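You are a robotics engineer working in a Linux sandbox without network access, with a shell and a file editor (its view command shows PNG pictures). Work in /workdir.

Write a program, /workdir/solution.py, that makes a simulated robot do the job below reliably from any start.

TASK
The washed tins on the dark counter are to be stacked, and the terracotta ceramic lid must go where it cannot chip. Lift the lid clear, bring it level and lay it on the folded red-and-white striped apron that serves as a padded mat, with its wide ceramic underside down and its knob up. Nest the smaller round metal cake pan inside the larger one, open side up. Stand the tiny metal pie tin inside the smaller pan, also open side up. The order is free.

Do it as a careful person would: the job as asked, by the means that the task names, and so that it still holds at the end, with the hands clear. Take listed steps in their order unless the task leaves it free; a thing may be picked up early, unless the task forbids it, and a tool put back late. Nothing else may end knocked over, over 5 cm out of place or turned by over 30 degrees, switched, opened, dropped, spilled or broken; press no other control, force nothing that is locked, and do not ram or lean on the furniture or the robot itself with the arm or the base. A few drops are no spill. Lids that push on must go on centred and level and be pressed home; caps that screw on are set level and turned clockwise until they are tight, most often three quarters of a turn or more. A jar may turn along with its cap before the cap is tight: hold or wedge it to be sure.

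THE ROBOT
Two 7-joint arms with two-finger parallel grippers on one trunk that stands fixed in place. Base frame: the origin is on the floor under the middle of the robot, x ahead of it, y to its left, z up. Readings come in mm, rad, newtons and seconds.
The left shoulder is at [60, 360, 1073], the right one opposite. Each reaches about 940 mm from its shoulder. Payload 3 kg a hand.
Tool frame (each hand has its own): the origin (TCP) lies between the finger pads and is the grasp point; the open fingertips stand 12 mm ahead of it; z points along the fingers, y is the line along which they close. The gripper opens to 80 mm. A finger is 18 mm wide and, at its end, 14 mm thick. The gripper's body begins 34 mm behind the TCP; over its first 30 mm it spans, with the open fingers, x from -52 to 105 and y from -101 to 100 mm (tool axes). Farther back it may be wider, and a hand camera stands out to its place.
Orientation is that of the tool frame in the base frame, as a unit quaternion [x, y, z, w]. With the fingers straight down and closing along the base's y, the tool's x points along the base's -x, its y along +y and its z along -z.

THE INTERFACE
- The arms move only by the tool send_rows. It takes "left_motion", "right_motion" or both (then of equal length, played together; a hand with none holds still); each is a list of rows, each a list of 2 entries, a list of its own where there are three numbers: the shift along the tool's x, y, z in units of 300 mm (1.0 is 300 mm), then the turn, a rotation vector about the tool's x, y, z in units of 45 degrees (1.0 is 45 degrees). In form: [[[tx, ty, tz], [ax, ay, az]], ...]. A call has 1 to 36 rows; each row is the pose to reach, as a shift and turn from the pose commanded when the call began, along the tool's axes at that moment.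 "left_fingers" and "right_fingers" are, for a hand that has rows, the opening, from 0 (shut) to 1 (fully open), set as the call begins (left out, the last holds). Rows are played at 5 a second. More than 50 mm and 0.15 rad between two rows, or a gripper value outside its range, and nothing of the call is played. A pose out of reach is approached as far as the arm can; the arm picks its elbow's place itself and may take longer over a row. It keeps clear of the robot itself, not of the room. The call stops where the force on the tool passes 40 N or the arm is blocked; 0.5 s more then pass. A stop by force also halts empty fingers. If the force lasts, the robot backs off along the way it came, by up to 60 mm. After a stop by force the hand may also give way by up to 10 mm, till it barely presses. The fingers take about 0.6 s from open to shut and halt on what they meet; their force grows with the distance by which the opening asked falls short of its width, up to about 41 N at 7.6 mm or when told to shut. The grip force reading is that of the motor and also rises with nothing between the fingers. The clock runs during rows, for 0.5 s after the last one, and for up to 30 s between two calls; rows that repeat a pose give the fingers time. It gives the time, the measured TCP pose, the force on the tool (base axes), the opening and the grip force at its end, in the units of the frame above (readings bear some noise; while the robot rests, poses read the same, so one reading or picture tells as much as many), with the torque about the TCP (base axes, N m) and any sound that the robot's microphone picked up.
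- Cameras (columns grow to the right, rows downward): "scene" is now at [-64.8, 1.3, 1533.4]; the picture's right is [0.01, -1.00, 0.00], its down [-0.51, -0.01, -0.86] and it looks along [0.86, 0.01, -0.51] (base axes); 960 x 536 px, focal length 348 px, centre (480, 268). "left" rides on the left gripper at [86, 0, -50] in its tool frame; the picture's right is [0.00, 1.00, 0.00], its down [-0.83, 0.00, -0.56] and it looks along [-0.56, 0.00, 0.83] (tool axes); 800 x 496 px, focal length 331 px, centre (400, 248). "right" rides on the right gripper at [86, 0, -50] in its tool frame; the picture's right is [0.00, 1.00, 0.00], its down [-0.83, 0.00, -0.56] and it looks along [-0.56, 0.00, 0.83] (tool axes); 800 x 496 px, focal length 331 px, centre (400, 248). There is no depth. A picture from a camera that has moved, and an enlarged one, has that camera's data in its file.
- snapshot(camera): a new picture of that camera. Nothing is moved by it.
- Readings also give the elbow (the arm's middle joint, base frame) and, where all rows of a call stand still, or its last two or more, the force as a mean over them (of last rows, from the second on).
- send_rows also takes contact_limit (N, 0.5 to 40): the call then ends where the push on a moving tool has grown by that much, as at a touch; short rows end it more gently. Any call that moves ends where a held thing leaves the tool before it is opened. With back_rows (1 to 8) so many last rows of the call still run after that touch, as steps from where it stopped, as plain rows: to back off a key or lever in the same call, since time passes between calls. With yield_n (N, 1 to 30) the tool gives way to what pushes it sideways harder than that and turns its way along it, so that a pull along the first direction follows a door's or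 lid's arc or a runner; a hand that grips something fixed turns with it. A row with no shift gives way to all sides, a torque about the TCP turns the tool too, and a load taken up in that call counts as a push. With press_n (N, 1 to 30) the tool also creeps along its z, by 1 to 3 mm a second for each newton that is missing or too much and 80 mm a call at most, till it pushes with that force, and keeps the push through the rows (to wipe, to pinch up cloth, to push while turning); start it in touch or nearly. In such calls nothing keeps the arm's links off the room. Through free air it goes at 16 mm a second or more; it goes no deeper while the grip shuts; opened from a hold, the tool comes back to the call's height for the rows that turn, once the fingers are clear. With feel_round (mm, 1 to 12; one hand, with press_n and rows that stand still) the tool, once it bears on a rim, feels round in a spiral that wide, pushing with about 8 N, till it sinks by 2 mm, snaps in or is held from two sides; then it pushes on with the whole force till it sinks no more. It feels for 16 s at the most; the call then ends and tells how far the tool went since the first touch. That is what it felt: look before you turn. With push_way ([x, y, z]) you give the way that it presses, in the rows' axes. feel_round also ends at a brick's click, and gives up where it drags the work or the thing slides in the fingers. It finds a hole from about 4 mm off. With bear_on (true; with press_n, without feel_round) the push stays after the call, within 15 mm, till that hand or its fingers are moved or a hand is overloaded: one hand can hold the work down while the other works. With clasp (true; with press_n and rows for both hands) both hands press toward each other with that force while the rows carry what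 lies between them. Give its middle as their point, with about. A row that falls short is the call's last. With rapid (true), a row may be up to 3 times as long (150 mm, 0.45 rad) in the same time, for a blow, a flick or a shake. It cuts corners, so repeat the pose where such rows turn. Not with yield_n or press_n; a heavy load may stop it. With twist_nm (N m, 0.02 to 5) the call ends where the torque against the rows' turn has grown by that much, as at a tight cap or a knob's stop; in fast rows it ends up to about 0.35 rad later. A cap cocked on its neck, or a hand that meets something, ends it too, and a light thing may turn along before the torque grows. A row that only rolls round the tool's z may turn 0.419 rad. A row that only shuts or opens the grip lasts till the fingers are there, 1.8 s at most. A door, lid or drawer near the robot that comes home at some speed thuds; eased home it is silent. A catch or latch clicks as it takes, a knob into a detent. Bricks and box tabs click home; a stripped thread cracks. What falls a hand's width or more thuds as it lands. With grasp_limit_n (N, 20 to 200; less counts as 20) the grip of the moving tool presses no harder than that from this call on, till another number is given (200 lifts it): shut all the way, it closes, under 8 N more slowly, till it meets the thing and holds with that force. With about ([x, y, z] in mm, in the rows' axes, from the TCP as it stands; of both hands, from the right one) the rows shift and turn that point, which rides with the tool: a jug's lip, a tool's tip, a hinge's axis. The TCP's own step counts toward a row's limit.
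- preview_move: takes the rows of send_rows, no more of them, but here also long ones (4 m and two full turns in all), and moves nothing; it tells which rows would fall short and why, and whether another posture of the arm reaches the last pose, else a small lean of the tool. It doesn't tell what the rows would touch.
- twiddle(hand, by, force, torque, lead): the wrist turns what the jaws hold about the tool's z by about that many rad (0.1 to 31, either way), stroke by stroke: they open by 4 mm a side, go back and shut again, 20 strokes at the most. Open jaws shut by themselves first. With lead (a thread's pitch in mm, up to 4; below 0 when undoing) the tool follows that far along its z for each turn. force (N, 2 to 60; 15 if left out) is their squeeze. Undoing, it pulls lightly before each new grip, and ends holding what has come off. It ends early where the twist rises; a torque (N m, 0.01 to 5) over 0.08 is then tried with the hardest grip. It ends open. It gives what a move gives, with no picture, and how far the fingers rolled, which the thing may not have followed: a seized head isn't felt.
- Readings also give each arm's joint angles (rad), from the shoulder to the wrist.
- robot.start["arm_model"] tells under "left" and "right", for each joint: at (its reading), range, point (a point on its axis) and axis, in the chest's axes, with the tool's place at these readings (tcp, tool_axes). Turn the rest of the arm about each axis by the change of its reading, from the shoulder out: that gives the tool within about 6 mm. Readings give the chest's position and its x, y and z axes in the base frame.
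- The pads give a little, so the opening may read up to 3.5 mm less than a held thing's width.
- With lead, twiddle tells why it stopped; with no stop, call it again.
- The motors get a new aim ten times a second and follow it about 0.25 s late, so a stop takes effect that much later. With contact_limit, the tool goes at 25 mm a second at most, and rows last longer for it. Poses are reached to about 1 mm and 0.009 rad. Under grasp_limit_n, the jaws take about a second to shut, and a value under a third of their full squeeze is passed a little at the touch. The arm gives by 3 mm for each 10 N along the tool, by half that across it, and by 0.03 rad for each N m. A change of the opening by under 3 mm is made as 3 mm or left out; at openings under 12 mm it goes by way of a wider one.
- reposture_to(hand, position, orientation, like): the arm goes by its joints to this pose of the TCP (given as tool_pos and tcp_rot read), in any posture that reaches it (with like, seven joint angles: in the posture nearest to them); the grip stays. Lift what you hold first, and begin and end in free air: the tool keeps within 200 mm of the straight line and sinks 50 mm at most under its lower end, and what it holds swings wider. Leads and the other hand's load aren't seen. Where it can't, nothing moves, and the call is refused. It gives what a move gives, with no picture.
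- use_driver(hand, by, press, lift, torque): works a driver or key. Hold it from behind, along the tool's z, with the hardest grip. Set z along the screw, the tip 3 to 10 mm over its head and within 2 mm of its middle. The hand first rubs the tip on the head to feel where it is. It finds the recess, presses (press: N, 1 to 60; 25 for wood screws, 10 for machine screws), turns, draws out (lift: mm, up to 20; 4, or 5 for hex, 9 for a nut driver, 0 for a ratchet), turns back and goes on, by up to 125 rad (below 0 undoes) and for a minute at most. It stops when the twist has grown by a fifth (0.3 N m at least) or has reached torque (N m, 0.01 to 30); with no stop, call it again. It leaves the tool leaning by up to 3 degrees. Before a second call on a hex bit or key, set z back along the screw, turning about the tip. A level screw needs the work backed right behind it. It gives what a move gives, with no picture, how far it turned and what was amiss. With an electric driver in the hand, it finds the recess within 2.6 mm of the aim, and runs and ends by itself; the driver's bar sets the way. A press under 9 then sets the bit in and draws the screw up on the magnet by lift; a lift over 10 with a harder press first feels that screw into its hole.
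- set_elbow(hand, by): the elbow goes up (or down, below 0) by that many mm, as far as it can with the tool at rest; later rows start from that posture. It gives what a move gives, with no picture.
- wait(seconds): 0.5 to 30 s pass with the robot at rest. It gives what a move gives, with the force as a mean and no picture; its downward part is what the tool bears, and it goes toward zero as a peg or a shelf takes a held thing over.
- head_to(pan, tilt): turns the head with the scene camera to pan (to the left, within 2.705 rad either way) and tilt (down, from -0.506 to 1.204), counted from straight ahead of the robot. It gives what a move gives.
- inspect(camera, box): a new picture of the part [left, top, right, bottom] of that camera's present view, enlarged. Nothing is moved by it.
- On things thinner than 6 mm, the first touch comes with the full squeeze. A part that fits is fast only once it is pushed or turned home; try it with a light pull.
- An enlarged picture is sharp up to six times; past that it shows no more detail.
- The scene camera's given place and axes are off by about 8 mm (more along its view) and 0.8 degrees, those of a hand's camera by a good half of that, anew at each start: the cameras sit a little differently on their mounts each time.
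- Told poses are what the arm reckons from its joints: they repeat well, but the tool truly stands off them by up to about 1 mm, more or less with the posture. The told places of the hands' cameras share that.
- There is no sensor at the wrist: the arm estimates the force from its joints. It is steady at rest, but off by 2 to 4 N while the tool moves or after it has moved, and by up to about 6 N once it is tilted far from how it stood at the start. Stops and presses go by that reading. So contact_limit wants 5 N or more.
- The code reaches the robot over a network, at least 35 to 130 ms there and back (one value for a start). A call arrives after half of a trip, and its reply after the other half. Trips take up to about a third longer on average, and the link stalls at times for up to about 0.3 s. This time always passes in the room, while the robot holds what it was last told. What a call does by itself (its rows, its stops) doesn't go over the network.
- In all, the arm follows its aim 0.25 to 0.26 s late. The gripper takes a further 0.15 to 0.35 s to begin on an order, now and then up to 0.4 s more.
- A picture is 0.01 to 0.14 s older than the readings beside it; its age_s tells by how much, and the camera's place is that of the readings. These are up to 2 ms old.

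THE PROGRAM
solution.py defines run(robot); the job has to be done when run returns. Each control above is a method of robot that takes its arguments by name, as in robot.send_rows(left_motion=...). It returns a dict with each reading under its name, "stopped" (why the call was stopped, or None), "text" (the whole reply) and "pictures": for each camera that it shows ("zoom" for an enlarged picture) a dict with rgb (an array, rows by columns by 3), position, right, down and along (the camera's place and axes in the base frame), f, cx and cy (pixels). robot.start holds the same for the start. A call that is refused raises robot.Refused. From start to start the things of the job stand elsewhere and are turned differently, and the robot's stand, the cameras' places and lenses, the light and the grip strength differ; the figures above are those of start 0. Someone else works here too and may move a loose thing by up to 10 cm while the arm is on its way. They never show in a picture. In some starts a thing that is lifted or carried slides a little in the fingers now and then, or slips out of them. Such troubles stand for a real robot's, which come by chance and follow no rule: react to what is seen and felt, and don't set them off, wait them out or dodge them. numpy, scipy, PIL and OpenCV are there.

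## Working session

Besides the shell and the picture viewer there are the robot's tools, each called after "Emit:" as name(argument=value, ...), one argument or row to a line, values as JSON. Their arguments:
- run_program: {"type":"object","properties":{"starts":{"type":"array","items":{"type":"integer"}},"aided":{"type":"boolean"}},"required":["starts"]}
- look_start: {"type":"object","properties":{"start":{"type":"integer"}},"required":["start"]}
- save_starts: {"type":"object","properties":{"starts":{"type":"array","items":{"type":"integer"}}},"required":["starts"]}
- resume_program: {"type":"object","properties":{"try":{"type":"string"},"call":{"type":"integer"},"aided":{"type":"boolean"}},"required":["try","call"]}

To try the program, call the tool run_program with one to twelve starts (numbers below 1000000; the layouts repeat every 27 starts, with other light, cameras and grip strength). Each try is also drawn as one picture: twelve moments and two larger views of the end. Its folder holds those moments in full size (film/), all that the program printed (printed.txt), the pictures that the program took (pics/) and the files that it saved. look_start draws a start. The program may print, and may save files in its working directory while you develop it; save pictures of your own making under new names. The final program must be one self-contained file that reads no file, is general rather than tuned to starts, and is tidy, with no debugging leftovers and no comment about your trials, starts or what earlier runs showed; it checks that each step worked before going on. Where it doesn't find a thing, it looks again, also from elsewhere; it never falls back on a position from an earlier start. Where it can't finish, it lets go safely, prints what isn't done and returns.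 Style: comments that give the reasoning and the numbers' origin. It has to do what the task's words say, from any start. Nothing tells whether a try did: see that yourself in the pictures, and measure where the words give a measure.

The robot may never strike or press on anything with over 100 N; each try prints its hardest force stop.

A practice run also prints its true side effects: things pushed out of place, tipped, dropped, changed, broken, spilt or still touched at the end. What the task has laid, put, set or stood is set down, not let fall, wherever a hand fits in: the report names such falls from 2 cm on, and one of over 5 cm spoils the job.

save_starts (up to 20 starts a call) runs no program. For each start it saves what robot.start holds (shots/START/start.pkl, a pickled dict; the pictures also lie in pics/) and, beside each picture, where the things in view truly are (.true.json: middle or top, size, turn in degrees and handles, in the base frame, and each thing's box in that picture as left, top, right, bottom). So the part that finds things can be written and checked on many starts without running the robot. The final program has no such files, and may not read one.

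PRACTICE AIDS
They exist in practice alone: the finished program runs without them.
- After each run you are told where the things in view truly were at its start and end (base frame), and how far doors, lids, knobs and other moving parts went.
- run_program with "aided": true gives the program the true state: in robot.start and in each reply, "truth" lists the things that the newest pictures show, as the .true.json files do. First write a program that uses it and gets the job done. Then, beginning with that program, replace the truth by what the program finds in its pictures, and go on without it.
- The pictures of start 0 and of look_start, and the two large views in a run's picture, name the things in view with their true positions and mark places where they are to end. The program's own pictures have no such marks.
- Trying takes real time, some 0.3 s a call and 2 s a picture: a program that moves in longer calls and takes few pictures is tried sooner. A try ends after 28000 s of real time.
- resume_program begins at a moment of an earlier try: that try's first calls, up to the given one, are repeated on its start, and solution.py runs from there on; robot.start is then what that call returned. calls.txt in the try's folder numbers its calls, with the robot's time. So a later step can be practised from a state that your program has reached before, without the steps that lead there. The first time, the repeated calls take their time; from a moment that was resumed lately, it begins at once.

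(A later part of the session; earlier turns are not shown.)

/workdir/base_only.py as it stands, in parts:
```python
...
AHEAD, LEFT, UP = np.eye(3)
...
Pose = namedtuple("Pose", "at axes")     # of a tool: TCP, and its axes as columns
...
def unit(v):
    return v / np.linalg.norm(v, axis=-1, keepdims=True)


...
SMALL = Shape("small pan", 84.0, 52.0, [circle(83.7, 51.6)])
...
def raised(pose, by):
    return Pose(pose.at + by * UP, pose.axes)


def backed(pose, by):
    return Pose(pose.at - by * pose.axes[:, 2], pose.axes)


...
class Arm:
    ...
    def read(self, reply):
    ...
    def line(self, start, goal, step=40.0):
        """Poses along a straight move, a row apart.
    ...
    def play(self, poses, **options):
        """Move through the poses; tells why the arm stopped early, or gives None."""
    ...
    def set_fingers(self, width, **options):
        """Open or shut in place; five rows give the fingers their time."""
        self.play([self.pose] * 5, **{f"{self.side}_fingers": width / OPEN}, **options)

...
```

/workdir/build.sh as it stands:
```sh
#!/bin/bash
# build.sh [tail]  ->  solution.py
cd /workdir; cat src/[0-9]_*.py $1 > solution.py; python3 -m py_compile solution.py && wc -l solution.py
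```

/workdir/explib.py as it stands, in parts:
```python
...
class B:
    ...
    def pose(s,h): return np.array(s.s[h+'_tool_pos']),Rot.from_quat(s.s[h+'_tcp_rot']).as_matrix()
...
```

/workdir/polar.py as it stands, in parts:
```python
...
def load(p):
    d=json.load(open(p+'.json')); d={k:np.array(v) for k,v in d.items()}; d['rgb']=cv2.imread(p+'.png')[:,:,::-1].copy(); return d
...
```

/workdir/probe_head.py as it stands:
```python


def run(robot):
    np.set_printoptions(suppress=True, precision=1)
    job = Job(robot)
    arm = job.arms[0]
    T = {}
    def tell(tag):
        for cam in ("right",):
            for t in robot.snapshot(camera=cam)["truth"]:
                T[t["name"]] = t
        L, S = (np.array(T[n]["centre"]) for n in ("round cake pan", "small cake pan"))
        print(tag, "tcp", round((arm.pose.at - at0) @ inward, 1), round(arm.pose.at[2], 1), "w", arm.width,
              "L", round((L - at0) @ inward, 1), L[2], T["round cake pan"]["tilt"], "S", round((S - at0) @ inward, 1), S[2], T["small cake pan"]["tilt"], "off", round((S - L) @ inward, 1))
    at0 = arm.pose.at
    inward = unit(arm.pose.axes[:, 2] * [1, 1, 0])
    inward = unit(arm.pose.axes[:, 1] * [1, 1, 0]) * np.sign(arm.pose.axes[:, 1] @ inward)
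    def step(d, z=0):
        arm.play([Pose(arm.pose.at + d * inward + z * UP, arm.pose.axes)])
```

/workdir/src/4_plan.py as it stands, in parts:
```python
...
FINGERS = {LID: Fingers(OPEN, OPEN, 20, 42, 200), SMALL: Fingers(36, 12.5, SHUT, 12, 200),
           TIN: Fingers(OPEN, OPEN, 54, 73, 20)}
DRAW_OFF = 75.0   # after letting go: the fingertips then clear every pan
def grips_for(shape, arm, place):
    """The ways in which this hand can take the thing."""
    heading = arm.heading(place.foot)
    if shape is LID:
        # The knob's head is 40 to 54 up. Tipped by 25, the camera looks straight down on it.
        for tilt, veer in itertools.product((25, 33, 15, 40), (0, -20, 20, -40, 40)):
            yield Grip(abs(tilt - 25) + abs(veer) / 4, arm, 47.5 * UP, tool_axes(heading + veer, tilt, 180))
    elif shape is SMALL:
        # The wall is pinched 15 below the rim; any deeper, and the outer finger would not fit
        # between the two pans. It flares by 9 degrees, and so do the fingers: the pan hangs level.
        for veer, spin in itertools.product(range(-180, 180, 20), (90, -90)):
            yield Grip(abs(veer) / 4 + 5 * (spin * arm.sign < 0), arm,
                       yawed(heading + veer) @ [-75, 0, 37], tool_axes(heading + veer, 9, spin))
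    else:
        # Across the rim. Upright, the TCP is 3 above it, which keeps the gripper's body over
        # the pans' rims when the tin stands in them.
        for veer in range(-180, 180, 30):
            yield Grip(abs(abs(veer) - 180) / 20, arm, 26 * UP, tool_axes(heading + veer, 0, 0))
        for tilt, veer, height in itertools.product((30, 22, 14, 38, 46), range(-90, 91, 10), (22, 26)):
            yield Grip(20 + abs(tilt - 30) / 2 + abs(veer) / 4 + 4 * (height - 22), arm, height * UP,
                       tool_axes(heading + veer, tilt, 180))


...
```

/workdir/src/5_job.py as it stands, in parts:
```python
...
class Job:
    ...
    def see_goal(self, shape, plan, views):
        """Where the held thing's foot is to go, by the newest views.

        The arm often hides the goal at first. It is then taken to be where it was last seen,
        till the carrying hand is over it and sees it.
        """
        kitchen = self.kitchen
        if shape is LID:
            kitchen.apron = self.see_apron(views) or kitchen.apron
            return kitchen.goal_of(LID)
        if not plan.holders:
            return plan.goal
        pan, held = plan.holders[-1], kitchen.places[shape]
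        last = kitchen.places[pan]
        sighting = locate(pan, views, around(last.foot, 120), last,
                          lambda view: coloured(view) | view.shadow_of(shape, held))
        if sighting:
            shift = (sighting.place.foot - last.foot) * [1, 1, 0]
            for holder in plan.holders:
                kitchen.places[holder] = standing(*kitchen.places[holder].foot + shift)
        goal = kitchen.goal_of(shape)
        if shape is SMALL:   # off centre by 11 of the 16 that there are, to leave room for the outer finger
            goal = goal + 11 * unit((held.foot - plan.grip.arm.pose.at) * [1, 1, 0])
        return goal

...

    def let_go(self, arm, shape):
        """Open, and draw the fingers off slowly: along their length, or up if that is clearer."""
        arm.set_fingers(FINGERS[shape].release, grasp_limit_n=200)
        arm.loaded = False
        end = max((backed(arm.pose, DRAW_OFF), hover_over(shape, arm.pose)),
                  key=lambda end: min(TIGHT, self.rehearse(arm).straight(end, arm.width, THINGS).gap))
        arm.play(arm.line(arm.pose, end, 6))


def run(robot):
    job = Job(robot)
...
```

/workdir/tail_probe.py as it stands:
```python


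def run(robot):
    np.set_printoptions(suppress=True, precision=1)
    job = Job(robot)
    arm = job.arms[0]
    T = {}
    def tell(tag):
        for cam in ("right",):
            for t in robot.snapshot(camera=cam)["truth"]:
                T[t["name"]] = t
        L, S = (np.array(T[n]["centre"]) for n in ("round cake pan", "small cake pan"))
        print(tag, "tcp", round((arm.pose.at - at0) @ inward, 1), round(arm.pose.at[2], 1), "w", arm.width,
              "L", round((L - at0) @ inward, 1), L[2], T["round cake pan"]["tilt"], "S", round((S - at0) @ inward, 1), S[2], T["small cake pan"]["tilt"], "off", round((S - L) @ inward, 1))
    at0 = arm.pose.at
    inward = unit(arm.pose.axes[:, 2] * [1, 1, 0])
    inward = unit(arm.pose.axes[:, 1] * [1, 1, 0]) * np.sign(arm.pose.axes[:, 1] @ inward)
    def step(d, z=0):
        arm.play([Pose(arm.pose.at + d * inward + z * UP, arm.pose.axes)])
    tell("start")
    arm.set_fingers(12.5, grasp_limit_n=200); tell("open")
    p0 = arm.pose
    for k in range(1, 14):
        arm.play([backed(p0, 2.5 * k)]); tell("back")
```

```bash
cd /workdir && for r in 008_start24 008_start20 018_start24 018_start10; do echo "=== $r"; awk '/plan small pan/{p=1} p{print} /move .*small pan/{if(p)exit}' runs/$r/dev.txt | grep -v '   fit' | cut -c1-200 | grep -E 'see_held|lower|fingers|reach_for' ; done
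```

```text
=== 008_start24
[51]   rows l 6 {'left_fingers': 0.45} [547.7, 216.4, 1021.7] F [0.6, 0.0, 1.1] w 35.7  []
[55] reach_for 35s small pan [621.  194.9 904.7] tilt 0.3 err [ 0.9  0.8 -0.3] true tilt 0
[56]   rows l 6 {'left_fingers': 0.0, 'grasp_limit_n': 200} [547.4, 216.0, 946.9] F [0.7, 0.7, 1.5] w 5.1  []
[58]   rows l 6 {'left_fingers': 0.1625, 'grasp_limit_n': 200} [547.2, 216.4, 1022.9] F [0.4, 0.2, -0.8] w 12.9  []
[60] move RAISED Setback('the small pan slipped out of the fingers')
=== 008_start20
[50]   rows l 6 {'left_fingers': 0.45} [574.5, 99.3, 1020.5] F [-0.2, -0.3, 0.0] w 35.9  []
[54] reach_for 24s small pan [641.1  64.5 904.2] tilt 0.4 err [-1.  -1.4 -0.8] true tilt 0
[55]   rows l 6 {'left_fingers': 0.0, 'grasp_limit_n': 200} [572.9, 99.1, 945.7] F [0.4, -0.1, -0.7] w 3.5  []
[58] see_held 0s small pan [644.1  71.  988.9] tilt 3.4 err [-1.8 -4.4 -1.1] true tilt 1
[61] see_held 0s small pan [ 650.1 -166.5  989.2] tilt 2.4 err [-1.5 -1.4  0.2] true tilt 3
[67] see_held 0s small pan [ 646.8 -172.7  911.9] tilt 2.8 err [-0.9 -0.7 -1.1] true tilt 3
[67] lower 24s True
[68]   rows l 6 {'left_fingers': 0.1625, 'grasp_limit_n': 200} [577.1, -142.0, 953.8] F [0.6, -0.3, 1.1] w 13.3  []
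=== 018_start24
[51]   rows l 6 {'left_fingers': 0.45} [548.4, 215.5, 1015.9] F [1.6, 0.0, 0.3] w 35.7  []
[55] reach_for RAISED Setback('the small pan is no longer where it was')
=== 018_start10
[51]   rows l 6 {'left_fingers': 0.45} [529.7, 154.1, 1015.6] F [0.3, 0.1, 1.2] w 35.7  []
[55] reach_for 28s small pan [598.5 123.4 903.6] tilt 0.4 err [-0.7  0.5 -1.4] true tilt 0
[56]   rows l 6 {'left_fingers': 0.0, 'grasp_limit_n': 200} [529.8, 152.8, 939.8] F [0.4, 0.1, 0.7] w 2.9  []
[59] see_held 0s small pan [596.9 128.3 990.4] tilt 1.6 err [-2.3 -0.  -1.6] true tilt 2
[62] see_held 0s small pan [ 651.5 -154.6  979.3] tilt 2.5 err [-0.4  0.  -1.7] true tilt 2
[68] see_held 0s small pan [ 647.3 -153.8  908. ] tilt 1.6 err [-0.4  2.  -4. ] true tilt 2
[68] lower 18s True
[69]   rows l 6 {'left_fingers': 0.15625, 'grasp_limit_n': 200} [581.4, -120.3, 951.8] F [1.9, -1.8, 0.9] w 12.5  []
```

```bash
cd /workdir && cat probe_head.py - > tail_probe.py <<'E'
    tell("start")
    arm.set_fingers(12.5, grasp_limit_n=200); tell("open")
    p0 = arm.pose
    for k in range(1, 5):
        arm.play([Pose(p0.at + 2.5 * k * (UP - inward), p0.axes)]); tell("slant")
    p0 = arm.pose
    for k in range(1, 7):
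        arm.play([backed(p0, 4 * k)]); tell("back")
E
./build.sh tail_probe.py
```

```text
1401 solution.py
```

Emit:
resume_program(
  try="runs/027_start100",
  call=107,
  aided=true,
)

```text
start 100: the program ran to its end; ended at 178 s after 23 calls; force stops 0; side effects: none; picture: runs/031_start100/film.png
truly, at the start (base frame, mm): filter lid middle [665.0, -120.0, 993.0], turned 0.0 degrees; folded apron middle [871.0, -403.0, 915.0], turned -15.0 degrees; small cake pan middle [671.0, 133.0, 931.0], turned -7.0 degrees; empty pie tin middle [902.0, -138.0, 917.0], turned -75.0 degrees; dirty pan top [671.0, 133.0, 909.0], turned -7.0 degrees; cocoa tub lid middle [702.0, 365.0, 1086.0], turned 0.0 degrees; pink macaron drawer middle [899.0, -38.0, 1273.0], slid to 0.0 (shut 0.0, open 115.0); green leaf drawer middle [899.0, -38.0, 1358.0], slid to 0.0 (shut 0.0, open 115.0); round cake pan middle [662.0, -120.0, 936.0], turned 0.0 degrees; cocoa tub middle [702.0, 365.0, 996.0], turned 0.0 degrees; gold star drawer middle [899.0, -38.0, 1443.0], slid to 0.0 (shut 0.0, open 115.0); green macaron drawer middle [899.0, -166.0, 1273.0], slid to 0.0 (shut 0.0, open 115.0); brown leaf drawer middle [899.0, -166.0, 1358.0], slid to 0.0 (shut 0.0, open 115.0)
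truly, at the end (base frame, mm): filter lid middle [869.0, -401.0, 952.0], turned -26.0 degrees; folded apron middle [871.0, -403.0, 915.0], turned -15.0 degrees; small cake pan middle [665.0, -105.0, 935.0], turned -4.0 degrees; round pan top [657.0, -103.0, 909.0], turned 9.0 degrees; empty pie tin middle [902.0, -138.0, 917.0], turned -75.0 degrees; dirty pan top [665.0, -105.0, 913.0], turned -4.0 degrees; round cake pan middle [657.0, -103.0, 936.0], turned 9.0 degrees; brown macaron drawer middle [899.0, -422.0, 1273.0], slid to 0.0 (shut 0.0, open 115.0); orange butterfly drawer middle [899.0, -422.0, 1358.0], slid to 0.0 (shut 0.0, open 115.0); yellow macaron drawer middle [899.0, -294.0, 1273.0], slid to 0.0 (shut 0.0, open 115.0); purple butterfly drawer middle [899.0, -294.0, 1358.0], slid to 0.0 (shut 0.0, open 115.0); white heart drawer middle [899.0, -422.0, 1443.0], slid to 0.0 (shut 0.0, open 115.0); counter right drawer middle [676.0, -300.0, 691.0], slid to 0.0 (shut 0.0, open 330.0); counter middle drawer middle [676.0, 100.0, 691.0], slid to 0.0 (shut 0.0, open 330.0); red heart drawer middle [899.0, -294.0, 1443.0], slid to 0.0 (shut 0.0, open 115.0); yellow rose drawer middle [899.0, -422.0, 1528.0], slid to 0.0 (shut 0.0, open 115.0)
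truly, parts that move: pink macaron drawer slides from 0 (shut) to 115 (open) mm: 0 at the start, 0 to 0 on the way, 0 at the end; green leaf drawer slides from 0 (shut) to 115 (open) mm: 0 at the start, 0 to 0 on the way, 0 at the end; gold star drawer slides from 0 (shut) to 115 (open) mm: 0 at the start, 0 to 0 on the way, 0 at the end; green macaron drawer slides from 0 (shut) to 115 (open) mm: 0 at the start, 0 to 0 on the way, 0 at the end; brown leaf drawer slides from 0 (shut) to 115 (open) mm: 0 at the start, 0 to 0 on the way, 0 at the end; brown macaron drawer slides from 0 (shut) to 115 (open) mm: 0 at the start, 0 to 0 on the way, 0 at the end; counter right drawer slides from 0 (shut) to 330 (open) mm: 0 at the start, 0 to 0 on the way, 0 at the end; orange butterfly drawer slides from 0 (shut) to 115 (open) mm: 0 at the start, 0 to 0 on the way, 0 at the end
start tcp 0.0 949.7 w 4.9 L 62.6 936.0 0 S 75.1 941.0 1 off 12.5
open tcp 0.2 950.6 w 12.0 L 60.5 936.0 0 S 72.0 940.0 2 off 11.5
slant tcp -3.2 951.6 w 12.0 L 58.4 936.0 0 S 69.8 939.0 2 off 11.5
slant tcp -4.1 954.9 w 12.0 L 56.2 938.0 1 S 67.6 941.0 1 off 11.3
slant tcp -7.5 958.6 w 12.2 L 53.4 941.0 3 S 65.8 944.0 3 off 12.5
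slant tcp -10.0 960.8 w 12.2 L 51.1 942.0 4 S 62.6 945.0 4 off 11.5
back tcp -10.4 965.4 w 12.2 L 53.3 936.0 0 S 63.5 944.0 2 off 10.2
back tcp -11.5 968.8 w 12.2 L 53.3 936.0 0 S 61.5 946.0 3 off 8.2
back tcp -11.5 972.3 w 12.2 L 53.3 936.0 0 S 61.5 947.0 5 off 8.2
back tcp -12.8 976.4 w 12.2 L 53.3 936.0 0 S 60.4 948.0 6 off 7.1
back tcp -13.1 980.6 w 12.2 L 54.3 936.0 0 S 63.4 946.0 4 off 9.0
back tcp -14.3 984.7 w 12.0 L 56.3 936.0 0 S 64.5 935.0 0 off 8.2
```

```bash
cd /workdir && cat probe_head.py - > tail_probe.py <<'E'
    tell("start")
    step(0, 4); tell("up")
    arm.set_fingers(12.5, grasp_limit_n=200); tell("open")
    p0 = arm.pose
    for k in range(1, 5):
        arm.play([Pose(p0.at + 2 * k * (UP - inward), p0.axes)]); tell("slant")
    p0 = arm.pose
    for k in range(1, 5):
        arm.play([backed(p0, 5 * k)]); tell("back")
E
./build.sh tail_probe.py
```

```text
1402 solution.py
```

Emit:
resume_program(
  try="runs/027_start100",
  call=107,
  aided=true,
)

```text
start 100: the program ran to its end; ended at 177 s after 21 calls; force stops 0; side effects: none; picture: runs/032_start100/film.png
truly, at the start (base frame, mm): filter lid middle [665.0, -120.0, 993.0], turned 0.0 degrees; folded apron middle [871.0, -403.0, 915.0], turned -15.0 degrees; small cake pan middle [671.0, 133.0, 931.0], turned -7.0 degrees; empty pie tin middle [902.0, -138.0, 917.0], turned -75.0 degrees; dirty pan top [671.0, 133.0, 909.0], turned -7.0 degrees; cocoa tub lid middle [702.0, 365.0, 1086.0], turned 0.0 degrees; pink macaron drawer middle [899.0, -38.0, 1273.0], slid to 0.0 (shut 0.0, open 115.0); green leaf drawer middle [899.0, -38.0, 1358.0], slid to 0.0 (shut 0.0, open 115.0); round cake pan middle [662.0, -120.0, 936.0], turned 0.0 degrees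; cocoa tub middle [702.0, 365.0, 996.0], turned 0.0 degrees; gold star drawer middle [899.0, -38.0, 1443.0], slid to 0.0 (shut 0.0, open 115.0); green macaron drawer middle [899.0, -166.0, 1273.0], slid to 0.0 (shut 0.0, open 115.0); brown leaf drawer middle [899.0, -166.0, 1358.0], slid to 0.0 (shut 0.0, open 115.0)
truly, at the end (base frame, mm): filter lid middle [869.0, -401.0, 952.0], turned -26.0 degrees; folded apron middle [871.0, -403.0, 915.0], turned -15.0 degrees; small cake pan middle [668.0, -120.0, 935.0], turned -17.0 degrees; round pan top [660.0, -119.0, 909.0], turned 0.0 degrees; empty pie tin middle [902.0, -138.0, 917.0], turned -75.0 degrees; dirty pan top [668.0, -120.0, 913.0], turned -17.0 degrees; round cake pan middle [660.0, -119.0, 936.0], turned 0.0 degrees; brown macaron drawer middle [899.0, -422.0, 1273.0], slid to 0.0 (shut 0.0, open 115.0); orange butterfly drawer middle [899.0, -422.0, 1358.0], slid to 0.0 (shut 0.0, open 115.0); yellow macaron drawer middle [899.0, -294.0, 1273.0], slid to 0.0 (shut 0.0, open 115.0); purple butterfly drawer middle [899.0, -294.0, 1358.0], slid to 0.0 (shut 0.0, open 115.0); white heart drawer middle [899.0, -422.0, 1443.0], slid to 0.0 (shut 0.0, open 115.0); counter right drawer middle [676.0, -300.0, 691.0], slid to 0.0 (shut 0.0, open 330.0); counter middle drawer middle [676.0, 100.0, 691.0], slid to 0.0 (shut 0.0, open 330.0); red heart drawer middle [899.0, -294.0, 1443.0], slid to 0.0 (shut 0.0, open 115.0); yellow rose drawer middle [899.0, -422.0, 1528.0], slid to 0.0 (shut 0.0, open 115.0)
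truly, parts that move: pink macaron drawer slides from 0 (shut) to 115 (open) mm: 0 at the start, 0 to 0 on the way, 0 at the end; green leaf drawer slides from 0 (shut) to 115 (open) mm: 0 at the start, 0 to 0 on the way, 0 at the end; gold star drawer slides from 0 (shut) to 115 (open) mm: 0 at the start, 0 to 0 on the way, 0 at the end; green macaron drawer slides from 0 (shut) to 115 (open) mm: 0 at the start, 0 to 0 on the way, 0 at the end; brown leaf drawer slides from 0 (shut) to 115 (open) mm: 0 at the start, 0 to 0 on the way, 0 at the end; brown macaron drawer slides from 0 (shut) to 115 (open) mm: 0 at the start, 0 to 0 on the way, 0 at the end; counter right drawer slides from 0 (shut) to 330 (open) mm: 0 at the start, 0 to 0 on the way, 0 at the end; orange butterfly drawer slides from 0 (shut) to 115 (open) mm: 0 at the start, 0 to 0 on the way, 0 at the end
start tcp 0.0 949.7 w 4.9 L 62.6 936.0 0 S 75.1 941.0 1 off 12.5
up tcp -0.2 953.5 w 4.9 L 62.6 936.0 0 S 74.9 945.0 1 off 12.3
open tcp 0.0 953.7 w 12.0 L 61.6 936.0 0 S 73.9 939.0 2 off 12.3
slant tcp -2.6 955.7 w 12.2 L 60.6 936.0 0 S 70.8 939.0 1 off 10.2
slant tcp -4.0 957.7 w 12.2 L 60.6 936.0 0 S 69.7 939.0 0 off 9.0
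slant tcp -6.0 959.5 w 12.0 L 61.6 936.0 0 S 68.7 938.0 2 off 7.1
slant tcp -7.9 962.0 w 12.0 L 61.6 936.0 0 S 69.7 935.0 0 off 8.1
back tcp -9.3 966.9 w 12.0 L 61.6 936.0 0 S 69.7 935.0 0 off 8.1
back tcp -9.4 971.5 w 12.0 L 61.6 936.0 0 S 69.7 935.0 0 off 8.1
back tcp -10.3 977.0 w 12.0 L 61.6 936.0 0 S 69.7 935.0 0 off 8.1
back tcp -11.0 981.2 w 12.0 L 61.6 936.0 0 S 69.7 935.0 0 off 8.1
```

```bash
cd /workdir && python3 - <<'E'
p='src/5_job.py'
s=open(p).read()
old=s[s.index('    def let_go('):s.index('        end = max((backed(arm.pose, DRAW_OFF)')]
new='''    def let_go(self, arm, shape):
        """Open, and draw the fingers off slowly: along their length, or up if that is clearer."""
        if shape is SMALL:   # the outer finger tapers, and at its deepest it can jam the two pans
            arm.play([raised(arm.pose, 4)])
        arm.set_fingers(FINGERS[shape].release, grasp_limit_n=200)
        arm.loaded = False
        if shape is SMALL:   # its pad has to come out from under the lip, which juts out by 5
            outward = unit((arm.pose.at - self.kitchen.places[SMALL].foot) * [1, 1, 0])
            arm.play(arm.line(arm.pose, Pose(arm.pose.at + 8 * (UP + outward), arm.pose.axes), 3))
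'''
s=s.replace(old,new)
old='''# off centre by 11 of the 16 that there are, to leave room for the outer finger
            goal = goal + 11 * unit'''
assert old in s
s=s.replace(old,'''# off centre by 10 of the 12 that there are, to leave room for the outer finger
            goal = goal + 10 * unit''')
open(p,'w').write(s)
p='src/4_plan.py'
s=open(p).read()
old='''        # The wall is pinched 15 below the rim; any deeper, and the outer finger would not fit
        # between the two pans. It flares by 9 degrees, and so do the fingers: the pan hangs level.
'''
new='''        # The wall is pinched just under its lip; any deeper, and the outer finger would not fit
        # between the two pans. It flares by 9 degrees, and so do the fingers: the pan hangs level.
'''
assert old in s
s=s.replace(old,new).replace('[-75, 0, 37]','[-75, 0, 39]')
open(p,'w').write(s)
E
cat sabotage.json; ./build.sh tail_dev.py
```

```text
{}
1467 solution.py
```

Emit:
run_program(
  starts=[100,24,11,20,10],
  aided=true,
)

```text
start 100: the program ran to its end; ended at 276 s after 188 calls; force stops 0; side effects: none; picture: runs/033_start100/film.png
truly, at the start (base frame, mm): filter lid middle [665.0, -120.0, 993.0], turned 0.0 degrees; folded apron middle [871.0, -403.0, 915.0], turned -15.0 degrees; small cake pan middle [671.0, 133.0, 931.0], turned -7.0 degrees; empty pie tin middle [902.0, -138.0, 917.0], turned -75.0 degrees; dirty pan top [671.0, 133.0, 909.0], turned -7.0 degrees; cocoa tub lid middle [702.0, 365.0, 1086.0], turned 0.0 degrees; pink macaron drawer middle [899.0, -38.0, 1273.0], slid to 0.0 (shut 0.0, open 115.0); green leaf drawer middle [899.0, -38.0, 1358.0], slid to 0.0 (shut 0.0, open 115.0); round cake pan middle [662.0, -120.0,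 936.0], turned 0.0 degrees; cocoa tub middle [702.0, 365.0, 996.0], turned 0.0 degrees; gold star drawer middle [899.0, -38.0, 1443.0], slid to 0.0 (shut 0.0, open 115.0); green macaron drawer middle [899.0, -166.0, 1273.0], slid to 0.0 (shut 0.0, open 115.0); brown leaf drawer middle [899.0, -166.0, 1358.0], slid to 0.0 (shut 0.0, open 115.0)
truly, at the end (base frame, mm): filter lid middle [869.0, -401.0, 952.0], turned -26.0 degrees; folded apron middle [871.0, -403.0, 915.0], turned -15.0 degrees; small cake pan middle [666.0, -120.0, 935.0], turned -12.0 degrees; round pan top [658.0, -117.0, 909.0], turned 0.0 degrees; empty pie tin middle [666.0, -121.0, 925.0], turned -64.0 degrees; dirty pan top [666.0, -120.0, 913.0], turned -12.0 degrees; cocoa tub lid middle [702.0, 365.0, 1086.0], turned 0.0 degrees; brown macaron drawer middle [899.0, -422.0, 1273.0], slid to 0.0 (shut 0.0, open 115.0); orange butterfly drawer middle [899.0, -422.0, 1358.0], slid to 0.0 (shut 0.0, open 115.0); yellow macaron drawer middle [899.0, -294.0, 1273.0], slid to 0.0 (shut 0.0, open 115.0); purple butterfly drawer middle [899.0, -294.0, 1358.0], slid to 0.0 (shut 0.0, open 115.0); white heart drawer middle [899.0, -422.0, 1443.0], slid to 0.0 (shut 0.0, open 115.0); red heart drawer middle [899.0, -294.0, 1443.0], slid to 0.0 (shut 0.0, open 115.0); cocoa tub middle [702.0, 365.0, 996.0], turned 0.0 degrees; pink macaron drawer middle [899.0, -38.0, 1273.0], slid to 0.0 (shut 0.0, open 115.0); green leaf drawer middle [899.0, -38.0, 1358.0], slid to 0.0 (shut 0.0, open 115.0)
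truly, parts that move: pink macaron drawer slides from 0 (shut) to 115 (open) mm: 0 at the start, 0 to 0 on the way, 0 at the end; green leaf drawer slides from 0 (shut) to 115 (open) mm: 0 at the start, 0 to 0 on the way, 0 at the end; gold star drawer slides from 0 (shut) to 115 (open) mm: 0 at the start, 0 to 0 on the way, 0 at the end; green macaron drawer slides from 0 (shut) to 115 (open) mm: 0 at the start, 0 to 0 on the way, 0 at the end; brown leaf drawer slides from 0 (shut) to 115 (open) mm: 0 at the start, 0 to 0 on the way, 0 at the end; brown macaron drawer slides from 0 (shut) to 115 (open) mm: 0 at the start, 0 to 0 on the way, 0 at the end; yellow macaron drawer slides from 0 (shut) to 115 (open) mm: 0 at the start, 0 to 0 on the way, 0 at the end; orange butterfly drawer slides from 0 (shut) to 115 (open) mm: 0 at the start, 0 to 0 on the way, 0 at the end
Setback: the small pan is no longer where it was
Done: the lid lies on the apron, and the pans and the tin are nested.

start 24: the program ran to its end; ended at 248 s after 173 calls; force stops 0; side effects: none; picture: runs/033_start24/film.png
truly, at the start (base frame, mm): filter lid middle [609.0, -70.0, 993.0], turned 0.0 degrees; folded apron middle [793.0, -334.0, 915.0], turned -46.0 degrees; small cake pan middle [620.0, 194.0, 931.0], turned 166.0 degrees; empty pie tin middle [957.0, 197.0, 917.0], turned 63.0 degrees; dirty pan top [620.0, 194.0, 909.0], turned 166.0 degrees; round cake pan middle [606.0, -70.0, 936.0], turned 0.0 degrees; cocoa tub lid middle [646.0, 415.0, 1086.0], turned 0.0 degrees; cocoa tub middle [646.0, 415.0, 996.0], turned 0.0 degrees; yellow macaron drawer middle [899.0, -244.0, 1273.0], slid to 0.0 (shut 0.0, open 115.0); green macaron drawer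 middle [899.0, -116.0, 1273.0], slid to 0.0 (shut 0.0, open 115.0); purple butterfly drawer middle [899.0, -244.0, 1358.0], slid to 0.0 (shut 0.0, open 115.0); brown leaf drawer middle [899.0, -116.0, 1358.0], slid to 0.0 (shut 0.0, open 115.0); orange butterfly drawer middle [899.0, -372.0, 1358.0], slid to 0.0 (shut 0.0, open 115.0)
truly, at the end (base frame, mm): filter lid middle [793.0, -332.0, 952.0], turned -13.0 degrees; folded apron middle [793.0, -334.0, 915.0], turned -46.0 degrees; small cake pan middle [610.0, -72.0, 935.0], turned 159.0 degrees; round pan top [603.0, -69.0, 909.0], turned 0.0 degrees; empty pie tin middle [612.0, -72.0, 925.0], turned 76.0 degrees; dirty pan top [610.0, -72.0, 913.0], turned 159.0 degrees; cocoa tub lid middle [646.0, 415.0, 1086.0], turned 0.0 degrees; brown macaron drawer middle [899.0, -372.0, 1273.0], slid to 0.0 (shut 0.0, open 115.0); orange butterfly drawer middle [899.0, -372.0, 1358.0], slid to 0.0 (shut 0.0, open 115.0); white heart drawer middle [899.0, -372.0, 1443.0], slid to 0.0 (shut 0.0, open 115.0); yellow macaron drawer middle [899.0, -244.0, 1273.0], slid to 0.0 (shut 0.0, open 115.0); pink macaron drawer middle [899.0, 12.0, 1273.0], slid to 0.0 (shut 0.0, open 115.0); purple butterfly drawer middle [899.0, -244.0, 1358.0], slid to 0.0 (shut 0.0, open 115.0); green leaf drawer middle [899.0, 12.0, 1358.0], slid to 0.0 (shut 0.0, open 115.0); red heart drawer middle [899.0, -244.0, 1443.0], slid to 0.0 (shut 0.0, open 115.0); gold star drawer middle [899.0, 12.0, 1443.0], slid to 0.0 (shut 0.0, open 115.0)
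truly, parts that move: yellow macaron drawer slides from 0 (shut) to 115 (open) mm: 0 at the start, 0 to 0 on the way, 0 at the end; green macaron drawer slides from 0 (shut) to 115 (open) mm: 0 at the start, 0 to 0 on the way, 0 at the end; purple butterfly drawer slides from 0 (shut) to 115 (open) mm: 0 at the start, 0 to 0 on the way, 0 at the end; brown leaf drawer slides from 0 (shut) to 115 (open) mm: 0 at the start, 0 to 0 on the way, 0 at the end; orange butterfly drawer slides from 0 (shut) to 115 (open) mm: 0 at the start, 0 to 0 on the way, 0 at the end; white heart drawer slides from 0 (shut) to 115 (open) mm: 0 at the start, 0 to 0 on the way, 0 at the end; red heart drawer slides from 0 (shut) to 115 (open) mm: 0 at the start, 0 to 0 on the way, 0 at the end; yellow rose drawer slides from 0 (shut) to 115 (open) mm: 0 at the start, 0 to 0 on the way, 0 at the end
Setback: the pie tin slipped out of the fingers
Done: the lid lies on the apron, and the pans and the tin are nested.

start 11: the program ran to its end; ended at 244 s after 171 calls; force stops 0; side effects: none; picture: runs/033_start11/film.png
truly, at the start (base frame, mm): filter lid middle [643.0, -113.0, 993.0], turned 0.0 degrees; folded apron middle [821.0, -378.0, 915.0], turned -165.0 degrees; small cake pan middle [774.0, 131.0, 931.0], turned 86.0 degrees; empty pie tin middle [881.0, -25.0, 917.0], turned 157.0 degrees; dirty pan top [774.0, 131.0, 909.0], turned 86.0 degrees; round cake pan middle [640.0, -113.0, 936.0], turned 0.0 degrees; cocoa tub lid middle [680.0, 372.0, 1086.0], turned 0.0 degrees; pink macaron drawer middle [899.0, 12.0, 1273.0], slid to 0.0 (shut 0.0, open 115.0); yellow macaron drawer middle [899.0, -244.0, 1273.0], slid to 0.0 (shut 0.0,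 open 115.0); green leaf drawer middle [899.0, 12.0, 1358.0], slid to 0.0 (shut 0.0, open 115.0); purple butterfly drawer middle [899.0, -244.0, 1358.0], slid to 0.0 (shut 0.0, open 115.0); green macaron drawer middle [899.0, -116.0, 1273.0], slid to 0.0 (shut 0.0, open 115.0); cocoa tub middle [680.0, 372.0, 996.0], turned 0.0 degrees; orange butterfly drawer middle [899.0, -372.0, 1358.0], slid to 0.0 (shut 0.0, open 115.0); brown leaf drawer middle [899.0, -116.0, 1358.0], slid to 0.0 (shut 0.0, open 115.0)
truly, at the end (base frame, mm): filter lid middle [820.0, -378.0, 952.0], turned -14.0 degrees; folded apron middle [821.0, -378.0, 915.0], turned -165.0 degrees; small cake pan middle [646.0, -115.0, 935.0], turned 67.0 degrees; round pan top [637.0, -111.0, 909.0], turned -1.0 degrees; empty pie tin middle [647.0, -114.0, 925.0], turned 142.0 degrees; dirty pan top [646.0, -115.0, 913.0], turned 67.0 degrees; cocoa tub lid middle [680.0, 372.0, 1086.0], turned 0.0 degrees; brown macaron drawer middle [899.0, -372.0, 1273.0], slid to 0.0 (shut 0.0, open 115.0); orange butterfly drawer middle [899.0, -372.0, 1358.0], slid to 0.0 (shut 0.0, open 115.0); yellow macaron drawer middle [899.0, -244.0, 1273.0], slid to 0.0 (shut 0.0, open 115.0); pink macaron drawer middle [899.0, 12.0, 1273.0], slid to 0.0 (shut 0.0, open 115.0); purple butterfly drawer middle [899.0, -244.0, 1358.0], slid to 0.0 (shut 0.0, open 115.0); green leaf drawer middle [899.0, 12.0, 1358.0], slid to 0.0 (shut 0.0, open 115.0); cocoa tub middle [680.0, 372.0, 996.0], turned 0.0 degrees; green macaron drawer middle [899.0, -116.0, 1273.0], slid to 0.0 (shut 0.0, open 115.0); brown leaf drawer middle [899.0, -116.0, 1358.0], slid to 0.0 (shut 0.0, open 115.0)
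truly, parts that move: pink macaron drawer slides from 0 (shut) to 115 (open) mm: 0 at the start, 0 to 0 on the way, 0 at the end; yellow macaron drawer slides from 0 (shut) to 115 (open) mm: 0 at the start, 0 to 0 on the way, 0 at the end; green leaf drawer slides from 0 (shut) to 115 (open) mm: 0 at the start, 0 to 0 on the way, 0 at the end; purple butterfly drawer slides from 0 (shut) to 115 (open) mm: 0 at the start, 0 to 0 on the way, 0 at the end; green macaron drawer slides from 0 (shut) to 115 (open) mm: 0 at the start, 0 to 0 on the way, 0 at the end; orange butterfly drawer slides from 0 (shut) to 115 (open) mm: 0 at the start, 0 to 0 on the way, 0 at the end; brown leaf drawer slides from 0 (shut) to 115 (open) mm: 0 at the start, 0 to 0 on the way, 0 at the end; counter middle drawer slides from 0 (shut) to 330 (open) mm: 0 at the start, 0 to 0 on the way, 0 at the end
Done: the lid lies on the apron, and the pans and the tin are nested.

start 20: the program ran to its end; ended at 246 s after 173 calls; force stops 0; side effects: none; picture: runs/033_start20/film.png
truly, at the start (base frame, mm): filter lid middle [643.0, -170.0, 993.0], turned 0.0 degrees; folded apron middle [623.0, -433.0, 915.0], turned 75.0 degrees; small cake pan middle [642.0, 66.0, 931.0], turned -57.0 degrees; empty pie tin middle [818.0, -134.0, 917.0], turned 50.0 degrees; dirty pan top [642.0, 66.0, 909.0], turned -57.0 degrees; cocoa tub lid middle [680.0, 315.0, 1086.0], turned 0.0 degrees; cocoa tub middle [680.0, 315.0, 996.0], turned 0.0 degrees; round cake pan middle [640.0, -170.0, 936.0], turned 0.0 degrees; brown macaron drawer middle [899.0, -422.0, 1273.0], slid to 0.0 (shut 0.0, open 115.0); orange butterfly drawer middle [899.0, -422.0, 1358.0], slid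 to 0.0 (shut 0.0, open 115.0); yellow macaron drawer middle [899.0, -294.0, 1273.0], slid to 0.0 (shut 0.0, open 115.0); pink macaron drawer middle [899.0, -38.0, 1273.0], slid to 0.0 (shut 0.0, open 115.0); purple butterfly drawer middle [899.0, -294.0, 1358.0], slid to 0.0 (shut 0.0, open 115.0)
truly, at the end (base frame, mm): filter lid middle [623.0, -429.0, 952.0], turned -13.0 degrees; folded apron middle [623.0, -433.0, 915.0], turned 75.0 degrees; small cake pan middle [644.0, -170.0, 935.0], turned -51.0 degrees; round pan top [636.0, -168.0, 909.0], turned 0.0 degrees; empty pie tin middle [644.0, -168.0, 925.0], turned 56.0 degrees; dirty pan top [644.0, -170.0, 913.0], turned -51.0 degrees; cocoa tub lid middle [680.0, 315.0, 1086.0], turned 0.0 degrees; brown macaron drawer middle [899.0, -422.0, 1273.0], slid to 0.0 (shut 0.0, open 115.0); orange butterfly drawer middle [899.0, -422.0, 1358.0], slid to 0.0 (shut 0.0, open 115.0); yellow macaron drawer middle [899.0, -294.0, 1273.0], slid to 0.0 (shut 0.0, open 115.0); purple butterfly drawer middle [899.0, -294.0, 1358.0], slid to 0.0 (shut 0.0, open 115.0); white heart drawer middle [899.0, -422.0, 1443.0], slid to 0.0 (shut 0.0, open 115.0); cocoa tub middle [680.0, 315.0, 996.0], turned 0.0 degrees; red heart drawer middle [899.0, -294.0, 1443.0], slid to 0.0 (shut 0.0, open 115.0); pink macaron drawer middle [899.0, -38.0, 1273.0], slid to 0.0 (shut 0.0, open 115.0); green leaf drawer middle [899.0, -38.0, 1358.0], slid to 0.0 (shut 0.0, open 115.0)
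truly, parts that move: brown macaron drawer slides from 0 (shut) to 115 (open) mm: 0 at the start, 0 to 0 on the way, 0 at the end; orange butterfly drawer slides from 0 (shut) to 115 (open) mm: 0 at the start, 0 to 0 on the way, 0 at the end; yellow macaron drawer slides from 0 (shut) to 115 (open) mm: 0 at the start, 0 to 0 on the way, 0 at the end; pink macaron drawer slides from 0 (shut) to 115 (open) mm: 0 at the start, 0 to 0 on the way, 0 at the end; purple butterfly drawer slides from 0 (shut) to 115 (open) mm: 0 at the start, 0 to 0 on the way, 0 at the end; green leaf drawer slides from 0 (shut) to 115 (open) mm: 0 at the start, 0 to 0 on the way, 0 at the end; gold star drawer slides from 0 (shut) to 115 (open) mm: 0 at the start, 0 to 0 on the way, 0 at the end; white heart drawer slides from 0 (shut) to 115 (open) mm: 0 at the start, 0 to 0 on the way, 0 at the end
Setback: the pie tin is no longer where it was
Done: the lid lies on the apron, and the pans and the tin are nested.

start 10: the program ran to its end; ended at 217 s after 138 calls; force stops 0; side effects: none; picture: runs/033_start10/film.png
truly, at the start (base frame, mm): filter lid middle [643.0, -153.0, 993.0], turned 0.0 degrees; folded apron middle [682.0, -432.0, 915.0], turned 107.0 degrees; small cake pan middle [599.0, 123.0, 931.0], turned -10.0 degrees; empty pie tin middle [795.0, 183.0, 917.0], turned 34.0 degrees; dirty pan top [599.0, 123.0, 909.0], turned -10.0 degrees; cocoa tub lid middle [680.0, 332.0, 1086.0], turned 0.0 degrees; round cake pan middle [640.0, -153.0, 936.0], turned 0.0 degrees; cocoa tub middle [680.0, 332.0, 996.0], turned 0.0 degrees; yellow macaron drawer middle [899.0, -294.0, 1273.0], slid to 0.0 (shut 0.0, open 115.0); green macaron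 drawer middle [899.0, -166.0, 1273.0], slid to 0.0 (shut 0.0, open 115.0); purple butterfly drawer middle [899.0, -294.0, 1358.0], slid to 0.0 (shut 0.0, open 115.0); pink macaron drawer middle [899.0, -38.0, 1273.0], slid to 0.0 (shut 0.0, open 115.0); orange butterfly drawer middle [899.0, -422.0, 1358.0], slid to 0.0 (shut 0.0, open 115.0); green leaf drawer middle [899.0, -38.0, 1358.0], slid to 0.0 (shut 0.0, open 115.0); oats tub lid middle [705.0, 527.0, 1076.0], turned 0.0 degrees; lid middle [900.0, 412.0, 1260.0], turned -70.0 degrees
truly, at the end (base frame, mm): filter lid middle [682.0, -428.0, 952.0], turned -13.0 degrees; folded apron middle [682.0, -432.0, 915.0], turned 107.0 degrees; small cake pan middle [643.0, -153.0, 935.0], turned -17.0 degrees; round pan top [636.0, -149.0, 909.0], turned 0.0 degrees; empty pie tin middle [643.0, -153.0, 925.0], turned 20.0 degrees; dirty pan top [643.0, -153.0, 913.0], turned -17.0 degrees; cocoa tub lid middle [680.0, 332.0, 1086.0], turned 0.0 degrees; brown macaron drawer middle [899.0, -422.0, 1273.0], slid to 0.0 (shut 0.0, open 115.0); orange butterfly drawer middle [899.0, -422.0, 1358.0], slid to 0.0 (shut 0.0, open 115.0); yellow macaron drawer middle [899.0, -294.0, 1273.0], slid to 0.0 (shut 0.0, open 115.0); purple butterfly drawer middle [899.0, -294.0, 1358.0], slid to 0.0 (shut 0.0, open 115.0); white heart drawer middle [899.0, -422.0, 1443.0], slid to 0.0 (shut 0.0, open 115.0); cocoa tub middle [680.0, 332.0, 996.0], turned 0.0 degrees; red heart drawer middle [899.0, -294.0, 1443.0], slid to 0.0 (shut 0.0, open 115.0); pink macaron drawer middle [899.0, -38.0, 1273.0], slid to 0.0 (shut 0.0, open 115.0); green leaf drawer middle [899.0, -38.0, 1358.0], slid to 0.0 (shut 0.0, open 115.0)
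truly, parts that move: yellow macaron drawer slides from 0 (shut) to 115 (open) mm: 0 at the start, 0 to 0 on the way, 0 at the end; green macaron drawer slides from 0 (shut) to 115 (open) mm: 0 at the start, 0 to 0 on the way, 0 at the end; purple butterfly drawer slides from 0 (shut) to 115 (open) mm: 0 at the start, 0 to 0 on the way, 0 at the end; pink macaron drawer slides from 0 (shut) to 115 (open) mm: 0 at the start, 0 to 0 on the way, 0 at the end; orange butterfly drawer slides from 0 (shut) to 115 (open) mm: 0 at the start, 0 to 0 on the way, 0 at the end; green leaf drawer slides from 0 (shut) to 115 (open) mm: 0 at the start, 0 to 0 on the way, 0 at the end; gold star drawer slides from 0 (shut) to 115 (open) mm: 0 at the start, 0 to 0 on the way, 0 at the end; white heart drawer slides from 0 (shut) to 115 (open) mm: 0 at the start, 0 to 0 on the way, 0 at the end
Setback: the small pan is no longer where it was
Done: the lid lies on the apron, and the pans and the tin are nested.
```

```bash
cd /workdir && python3 t20.py | grep ^033; for r in 033_start100 033_start20 033_start10 033_start24; do echo "=== $r"; grep -n -B4 -A0 'RAISED' runs/$r/dev.txt | cut -c1-210 | head -14; python3 - <<E
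import pickle,numpy as np
st,log=pickle.load(open('runs/$r/log.pkl','rb'))
last={}
for i,(n,k,o) in enumerate(log):
    for t in o.get('truth',[]) or []:
        if t['name'] in ('small cake pan','empty pie tin'):
            c=np.array(t['centre'])
            p=last.get(t['name'])
            if p is not None and np.linalg.norm(c-p)>9 and c[2]<932 and p[2]<932: print('  true shift on counter', i+1,t['name'],p,c)
            last[t['name']]=c
E
done
```

```text
033_start10/  w 2.9 tcp 951.0 S z 935 tilt 0 grip h 42.0 r 69.7 lean 9.4 off 7.2 F [0.3, -0.8, -2.7] | after: L moved -1.4 1.4 off 7.9
033_start100  w 2.9 tcp 950.3 S z 935 tilt 0 grip h 41.3 r 70.0 lean 9.2 off 7.5 F [1.9, -0.1, -0.2] | after: L moved -2.2 2.2 off 8.4
033_start11/  w 4.0 tcp 951.4 S z 935 tilt 0 grip h 42.4 r 73.6 lean 9.0 off 9.6 F [1.9, -1.2, -0.6] | after: L moved -1.4 1.4 off 9.6
033_start20/  w 2.7 tcp 953.0 S z 938 tilt 2 grip h 41.0 r 74.8 lean 9.0 off 11.3 F [0.3, 0.4, -2.7] | after: L moved -2.2 2.2 off 8.2
033_start24/  w 5.1 tcp 955.0 S z 939 tilt 2 grip h 42.0 r 76.7 lean 9.0 off 12.1 F [0.0, -0.4, -0.7] | after: L moved -1.8 2.0 off 7.6
=== 033_start100
80-[63]    fit small pan (8, 2, 0.02) [671.1 134.8 903.4] 0.1 share 1.00 extent 0.93
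81-[64]   rows l 9 {'contact_limit': 6} [600.6, 160.3, 977.2] F [0.5, 0.3, 0.9] w 35.5  []
82-[65]    fit small pan (8, 2, 0.02) [673.  134.7 903.7] 0.3 share 0.12 extent 0.08
83-[66]   rows l 9 {'contact_limit': 6} [600.9, 160.5, 1016.3] F [2.0, 1.6, -0.8] w 35.5  []
84:[66] reach_for RAISED Setback('the small pan is no longer where it was')
85:[66] move RAISED Setback('the small pan is no longer where it was')
  true shift on counter 64 small cake pan [671. 133. 931.] [635.  91. 931.]
  true shift on counter 114 empty pie tin [ 904. -138.  917.] [ 871. -168.  917.]
  true shift on counter 148 empty pie tin [ 580. -301.  929.] [ 581. -300.  917.]
=== 033_start20
188-[133]    fit pie tin (8, 2, 0.02) [579.   29.1 904.1] 0.5 share 1.00 extent 1.00
189-[134]   rows r 9 {'contact_limit': 6} [579.4, 29.4, 965.5] F [0.0, -0.3, 2.1] w 80.0  []
190-[135]    fit pie tin (8, 2, 0.02) [564.4  22.8 905.2] 0.6 share 0.21 extent 0.21
191-[136]   rows r 10 {'contact_limit': 6} [578.9, 28.1, 1005.6] F [-1.6, -3.4, 0.8] w 80.0  []
192:[136] reach_for RAISED Setback('the pie tin is no longer where it was')
193:[136] move RAISED Setback('the pie tin is no longer where it was')
  true shift on counter 122 empty pie tin [579.  29. 927.] [579.  29. 917.]
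  true shift on counter 134 empty pie tin [579.  29. 917.] [664.   7. 917.]
=== 033_start10
72-[57]   rows l 23 {} [529.9, 152.8, 1016.7] F [0.9, -0.3, -1.3] w 80.0  []
73-[58]   rows l 6 {'left_fingers': 0.45} [530.0, 152.8, 1016.8] F [0.9, 0.0, -1.5] w 35.7  []
74-[59]    fit small pan (8, 2, 0.02) [599.6 126.3 903.1] 0.4 share 0.17 extent 0.16
75-[60]   rows l 2 {'contact_limit': 6} [530.2, 153.7, 1016.5] F [1.0, 0.7, -1.3] w 35.7  []
76:[60] reach_for RAISED Setback('the small pan is no longer where it was')
77:[60] move RAISED Setback('the small pan is no longer where it was')
  true shift on counter 57 small cake pan [599. 123. 931.] [601.  65. 931.]
  true shift on counter 58 small cake pan [601.  65. 931.] [602.  35. 931.]
=== 033_start24
144-[106] see_goal 0s [580. 141. 905.]
145-[107]   rows l 5 {} [880.8, 186.7, 950.9] F [1.8, 1.6, 0.9] w 58.5 stopped in row 5 (left hand): the held thing left the tool; the commanded pose is now the measured one []
146-[108]   rows l 6 {'left_fingers': 1.0, 'grasp_limit_n': 200} [881.0, 186.2, 951.1] F [1.5, 0.6, 1.0] w 80.1  []
147-[109]   rows l 14 {} [825.7, 187.3, 1002.7] F [2.0, -0.1, 1.7] w 80.1  []
148:[109] move RAISED Setback('the pie tin slipped out of the fingers')
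  true shift on counter 133 empty pie tin [662. 140. 930.] [662. 140. 917.]
```

```bash
cd /workdir && ./build.sh && awk 'length>108{print FILENAME": "FNR": "length}' solution.py; grep -n -i -E 'truth|pickle|open\(|debug|start [0-9]|trial' solution.py; cp solution.py solution_v2.py.bak; md5sum solution.py
```

```text
1379 solution.py
6510414896fada62f540cabfeff97ee4  solution.py
```

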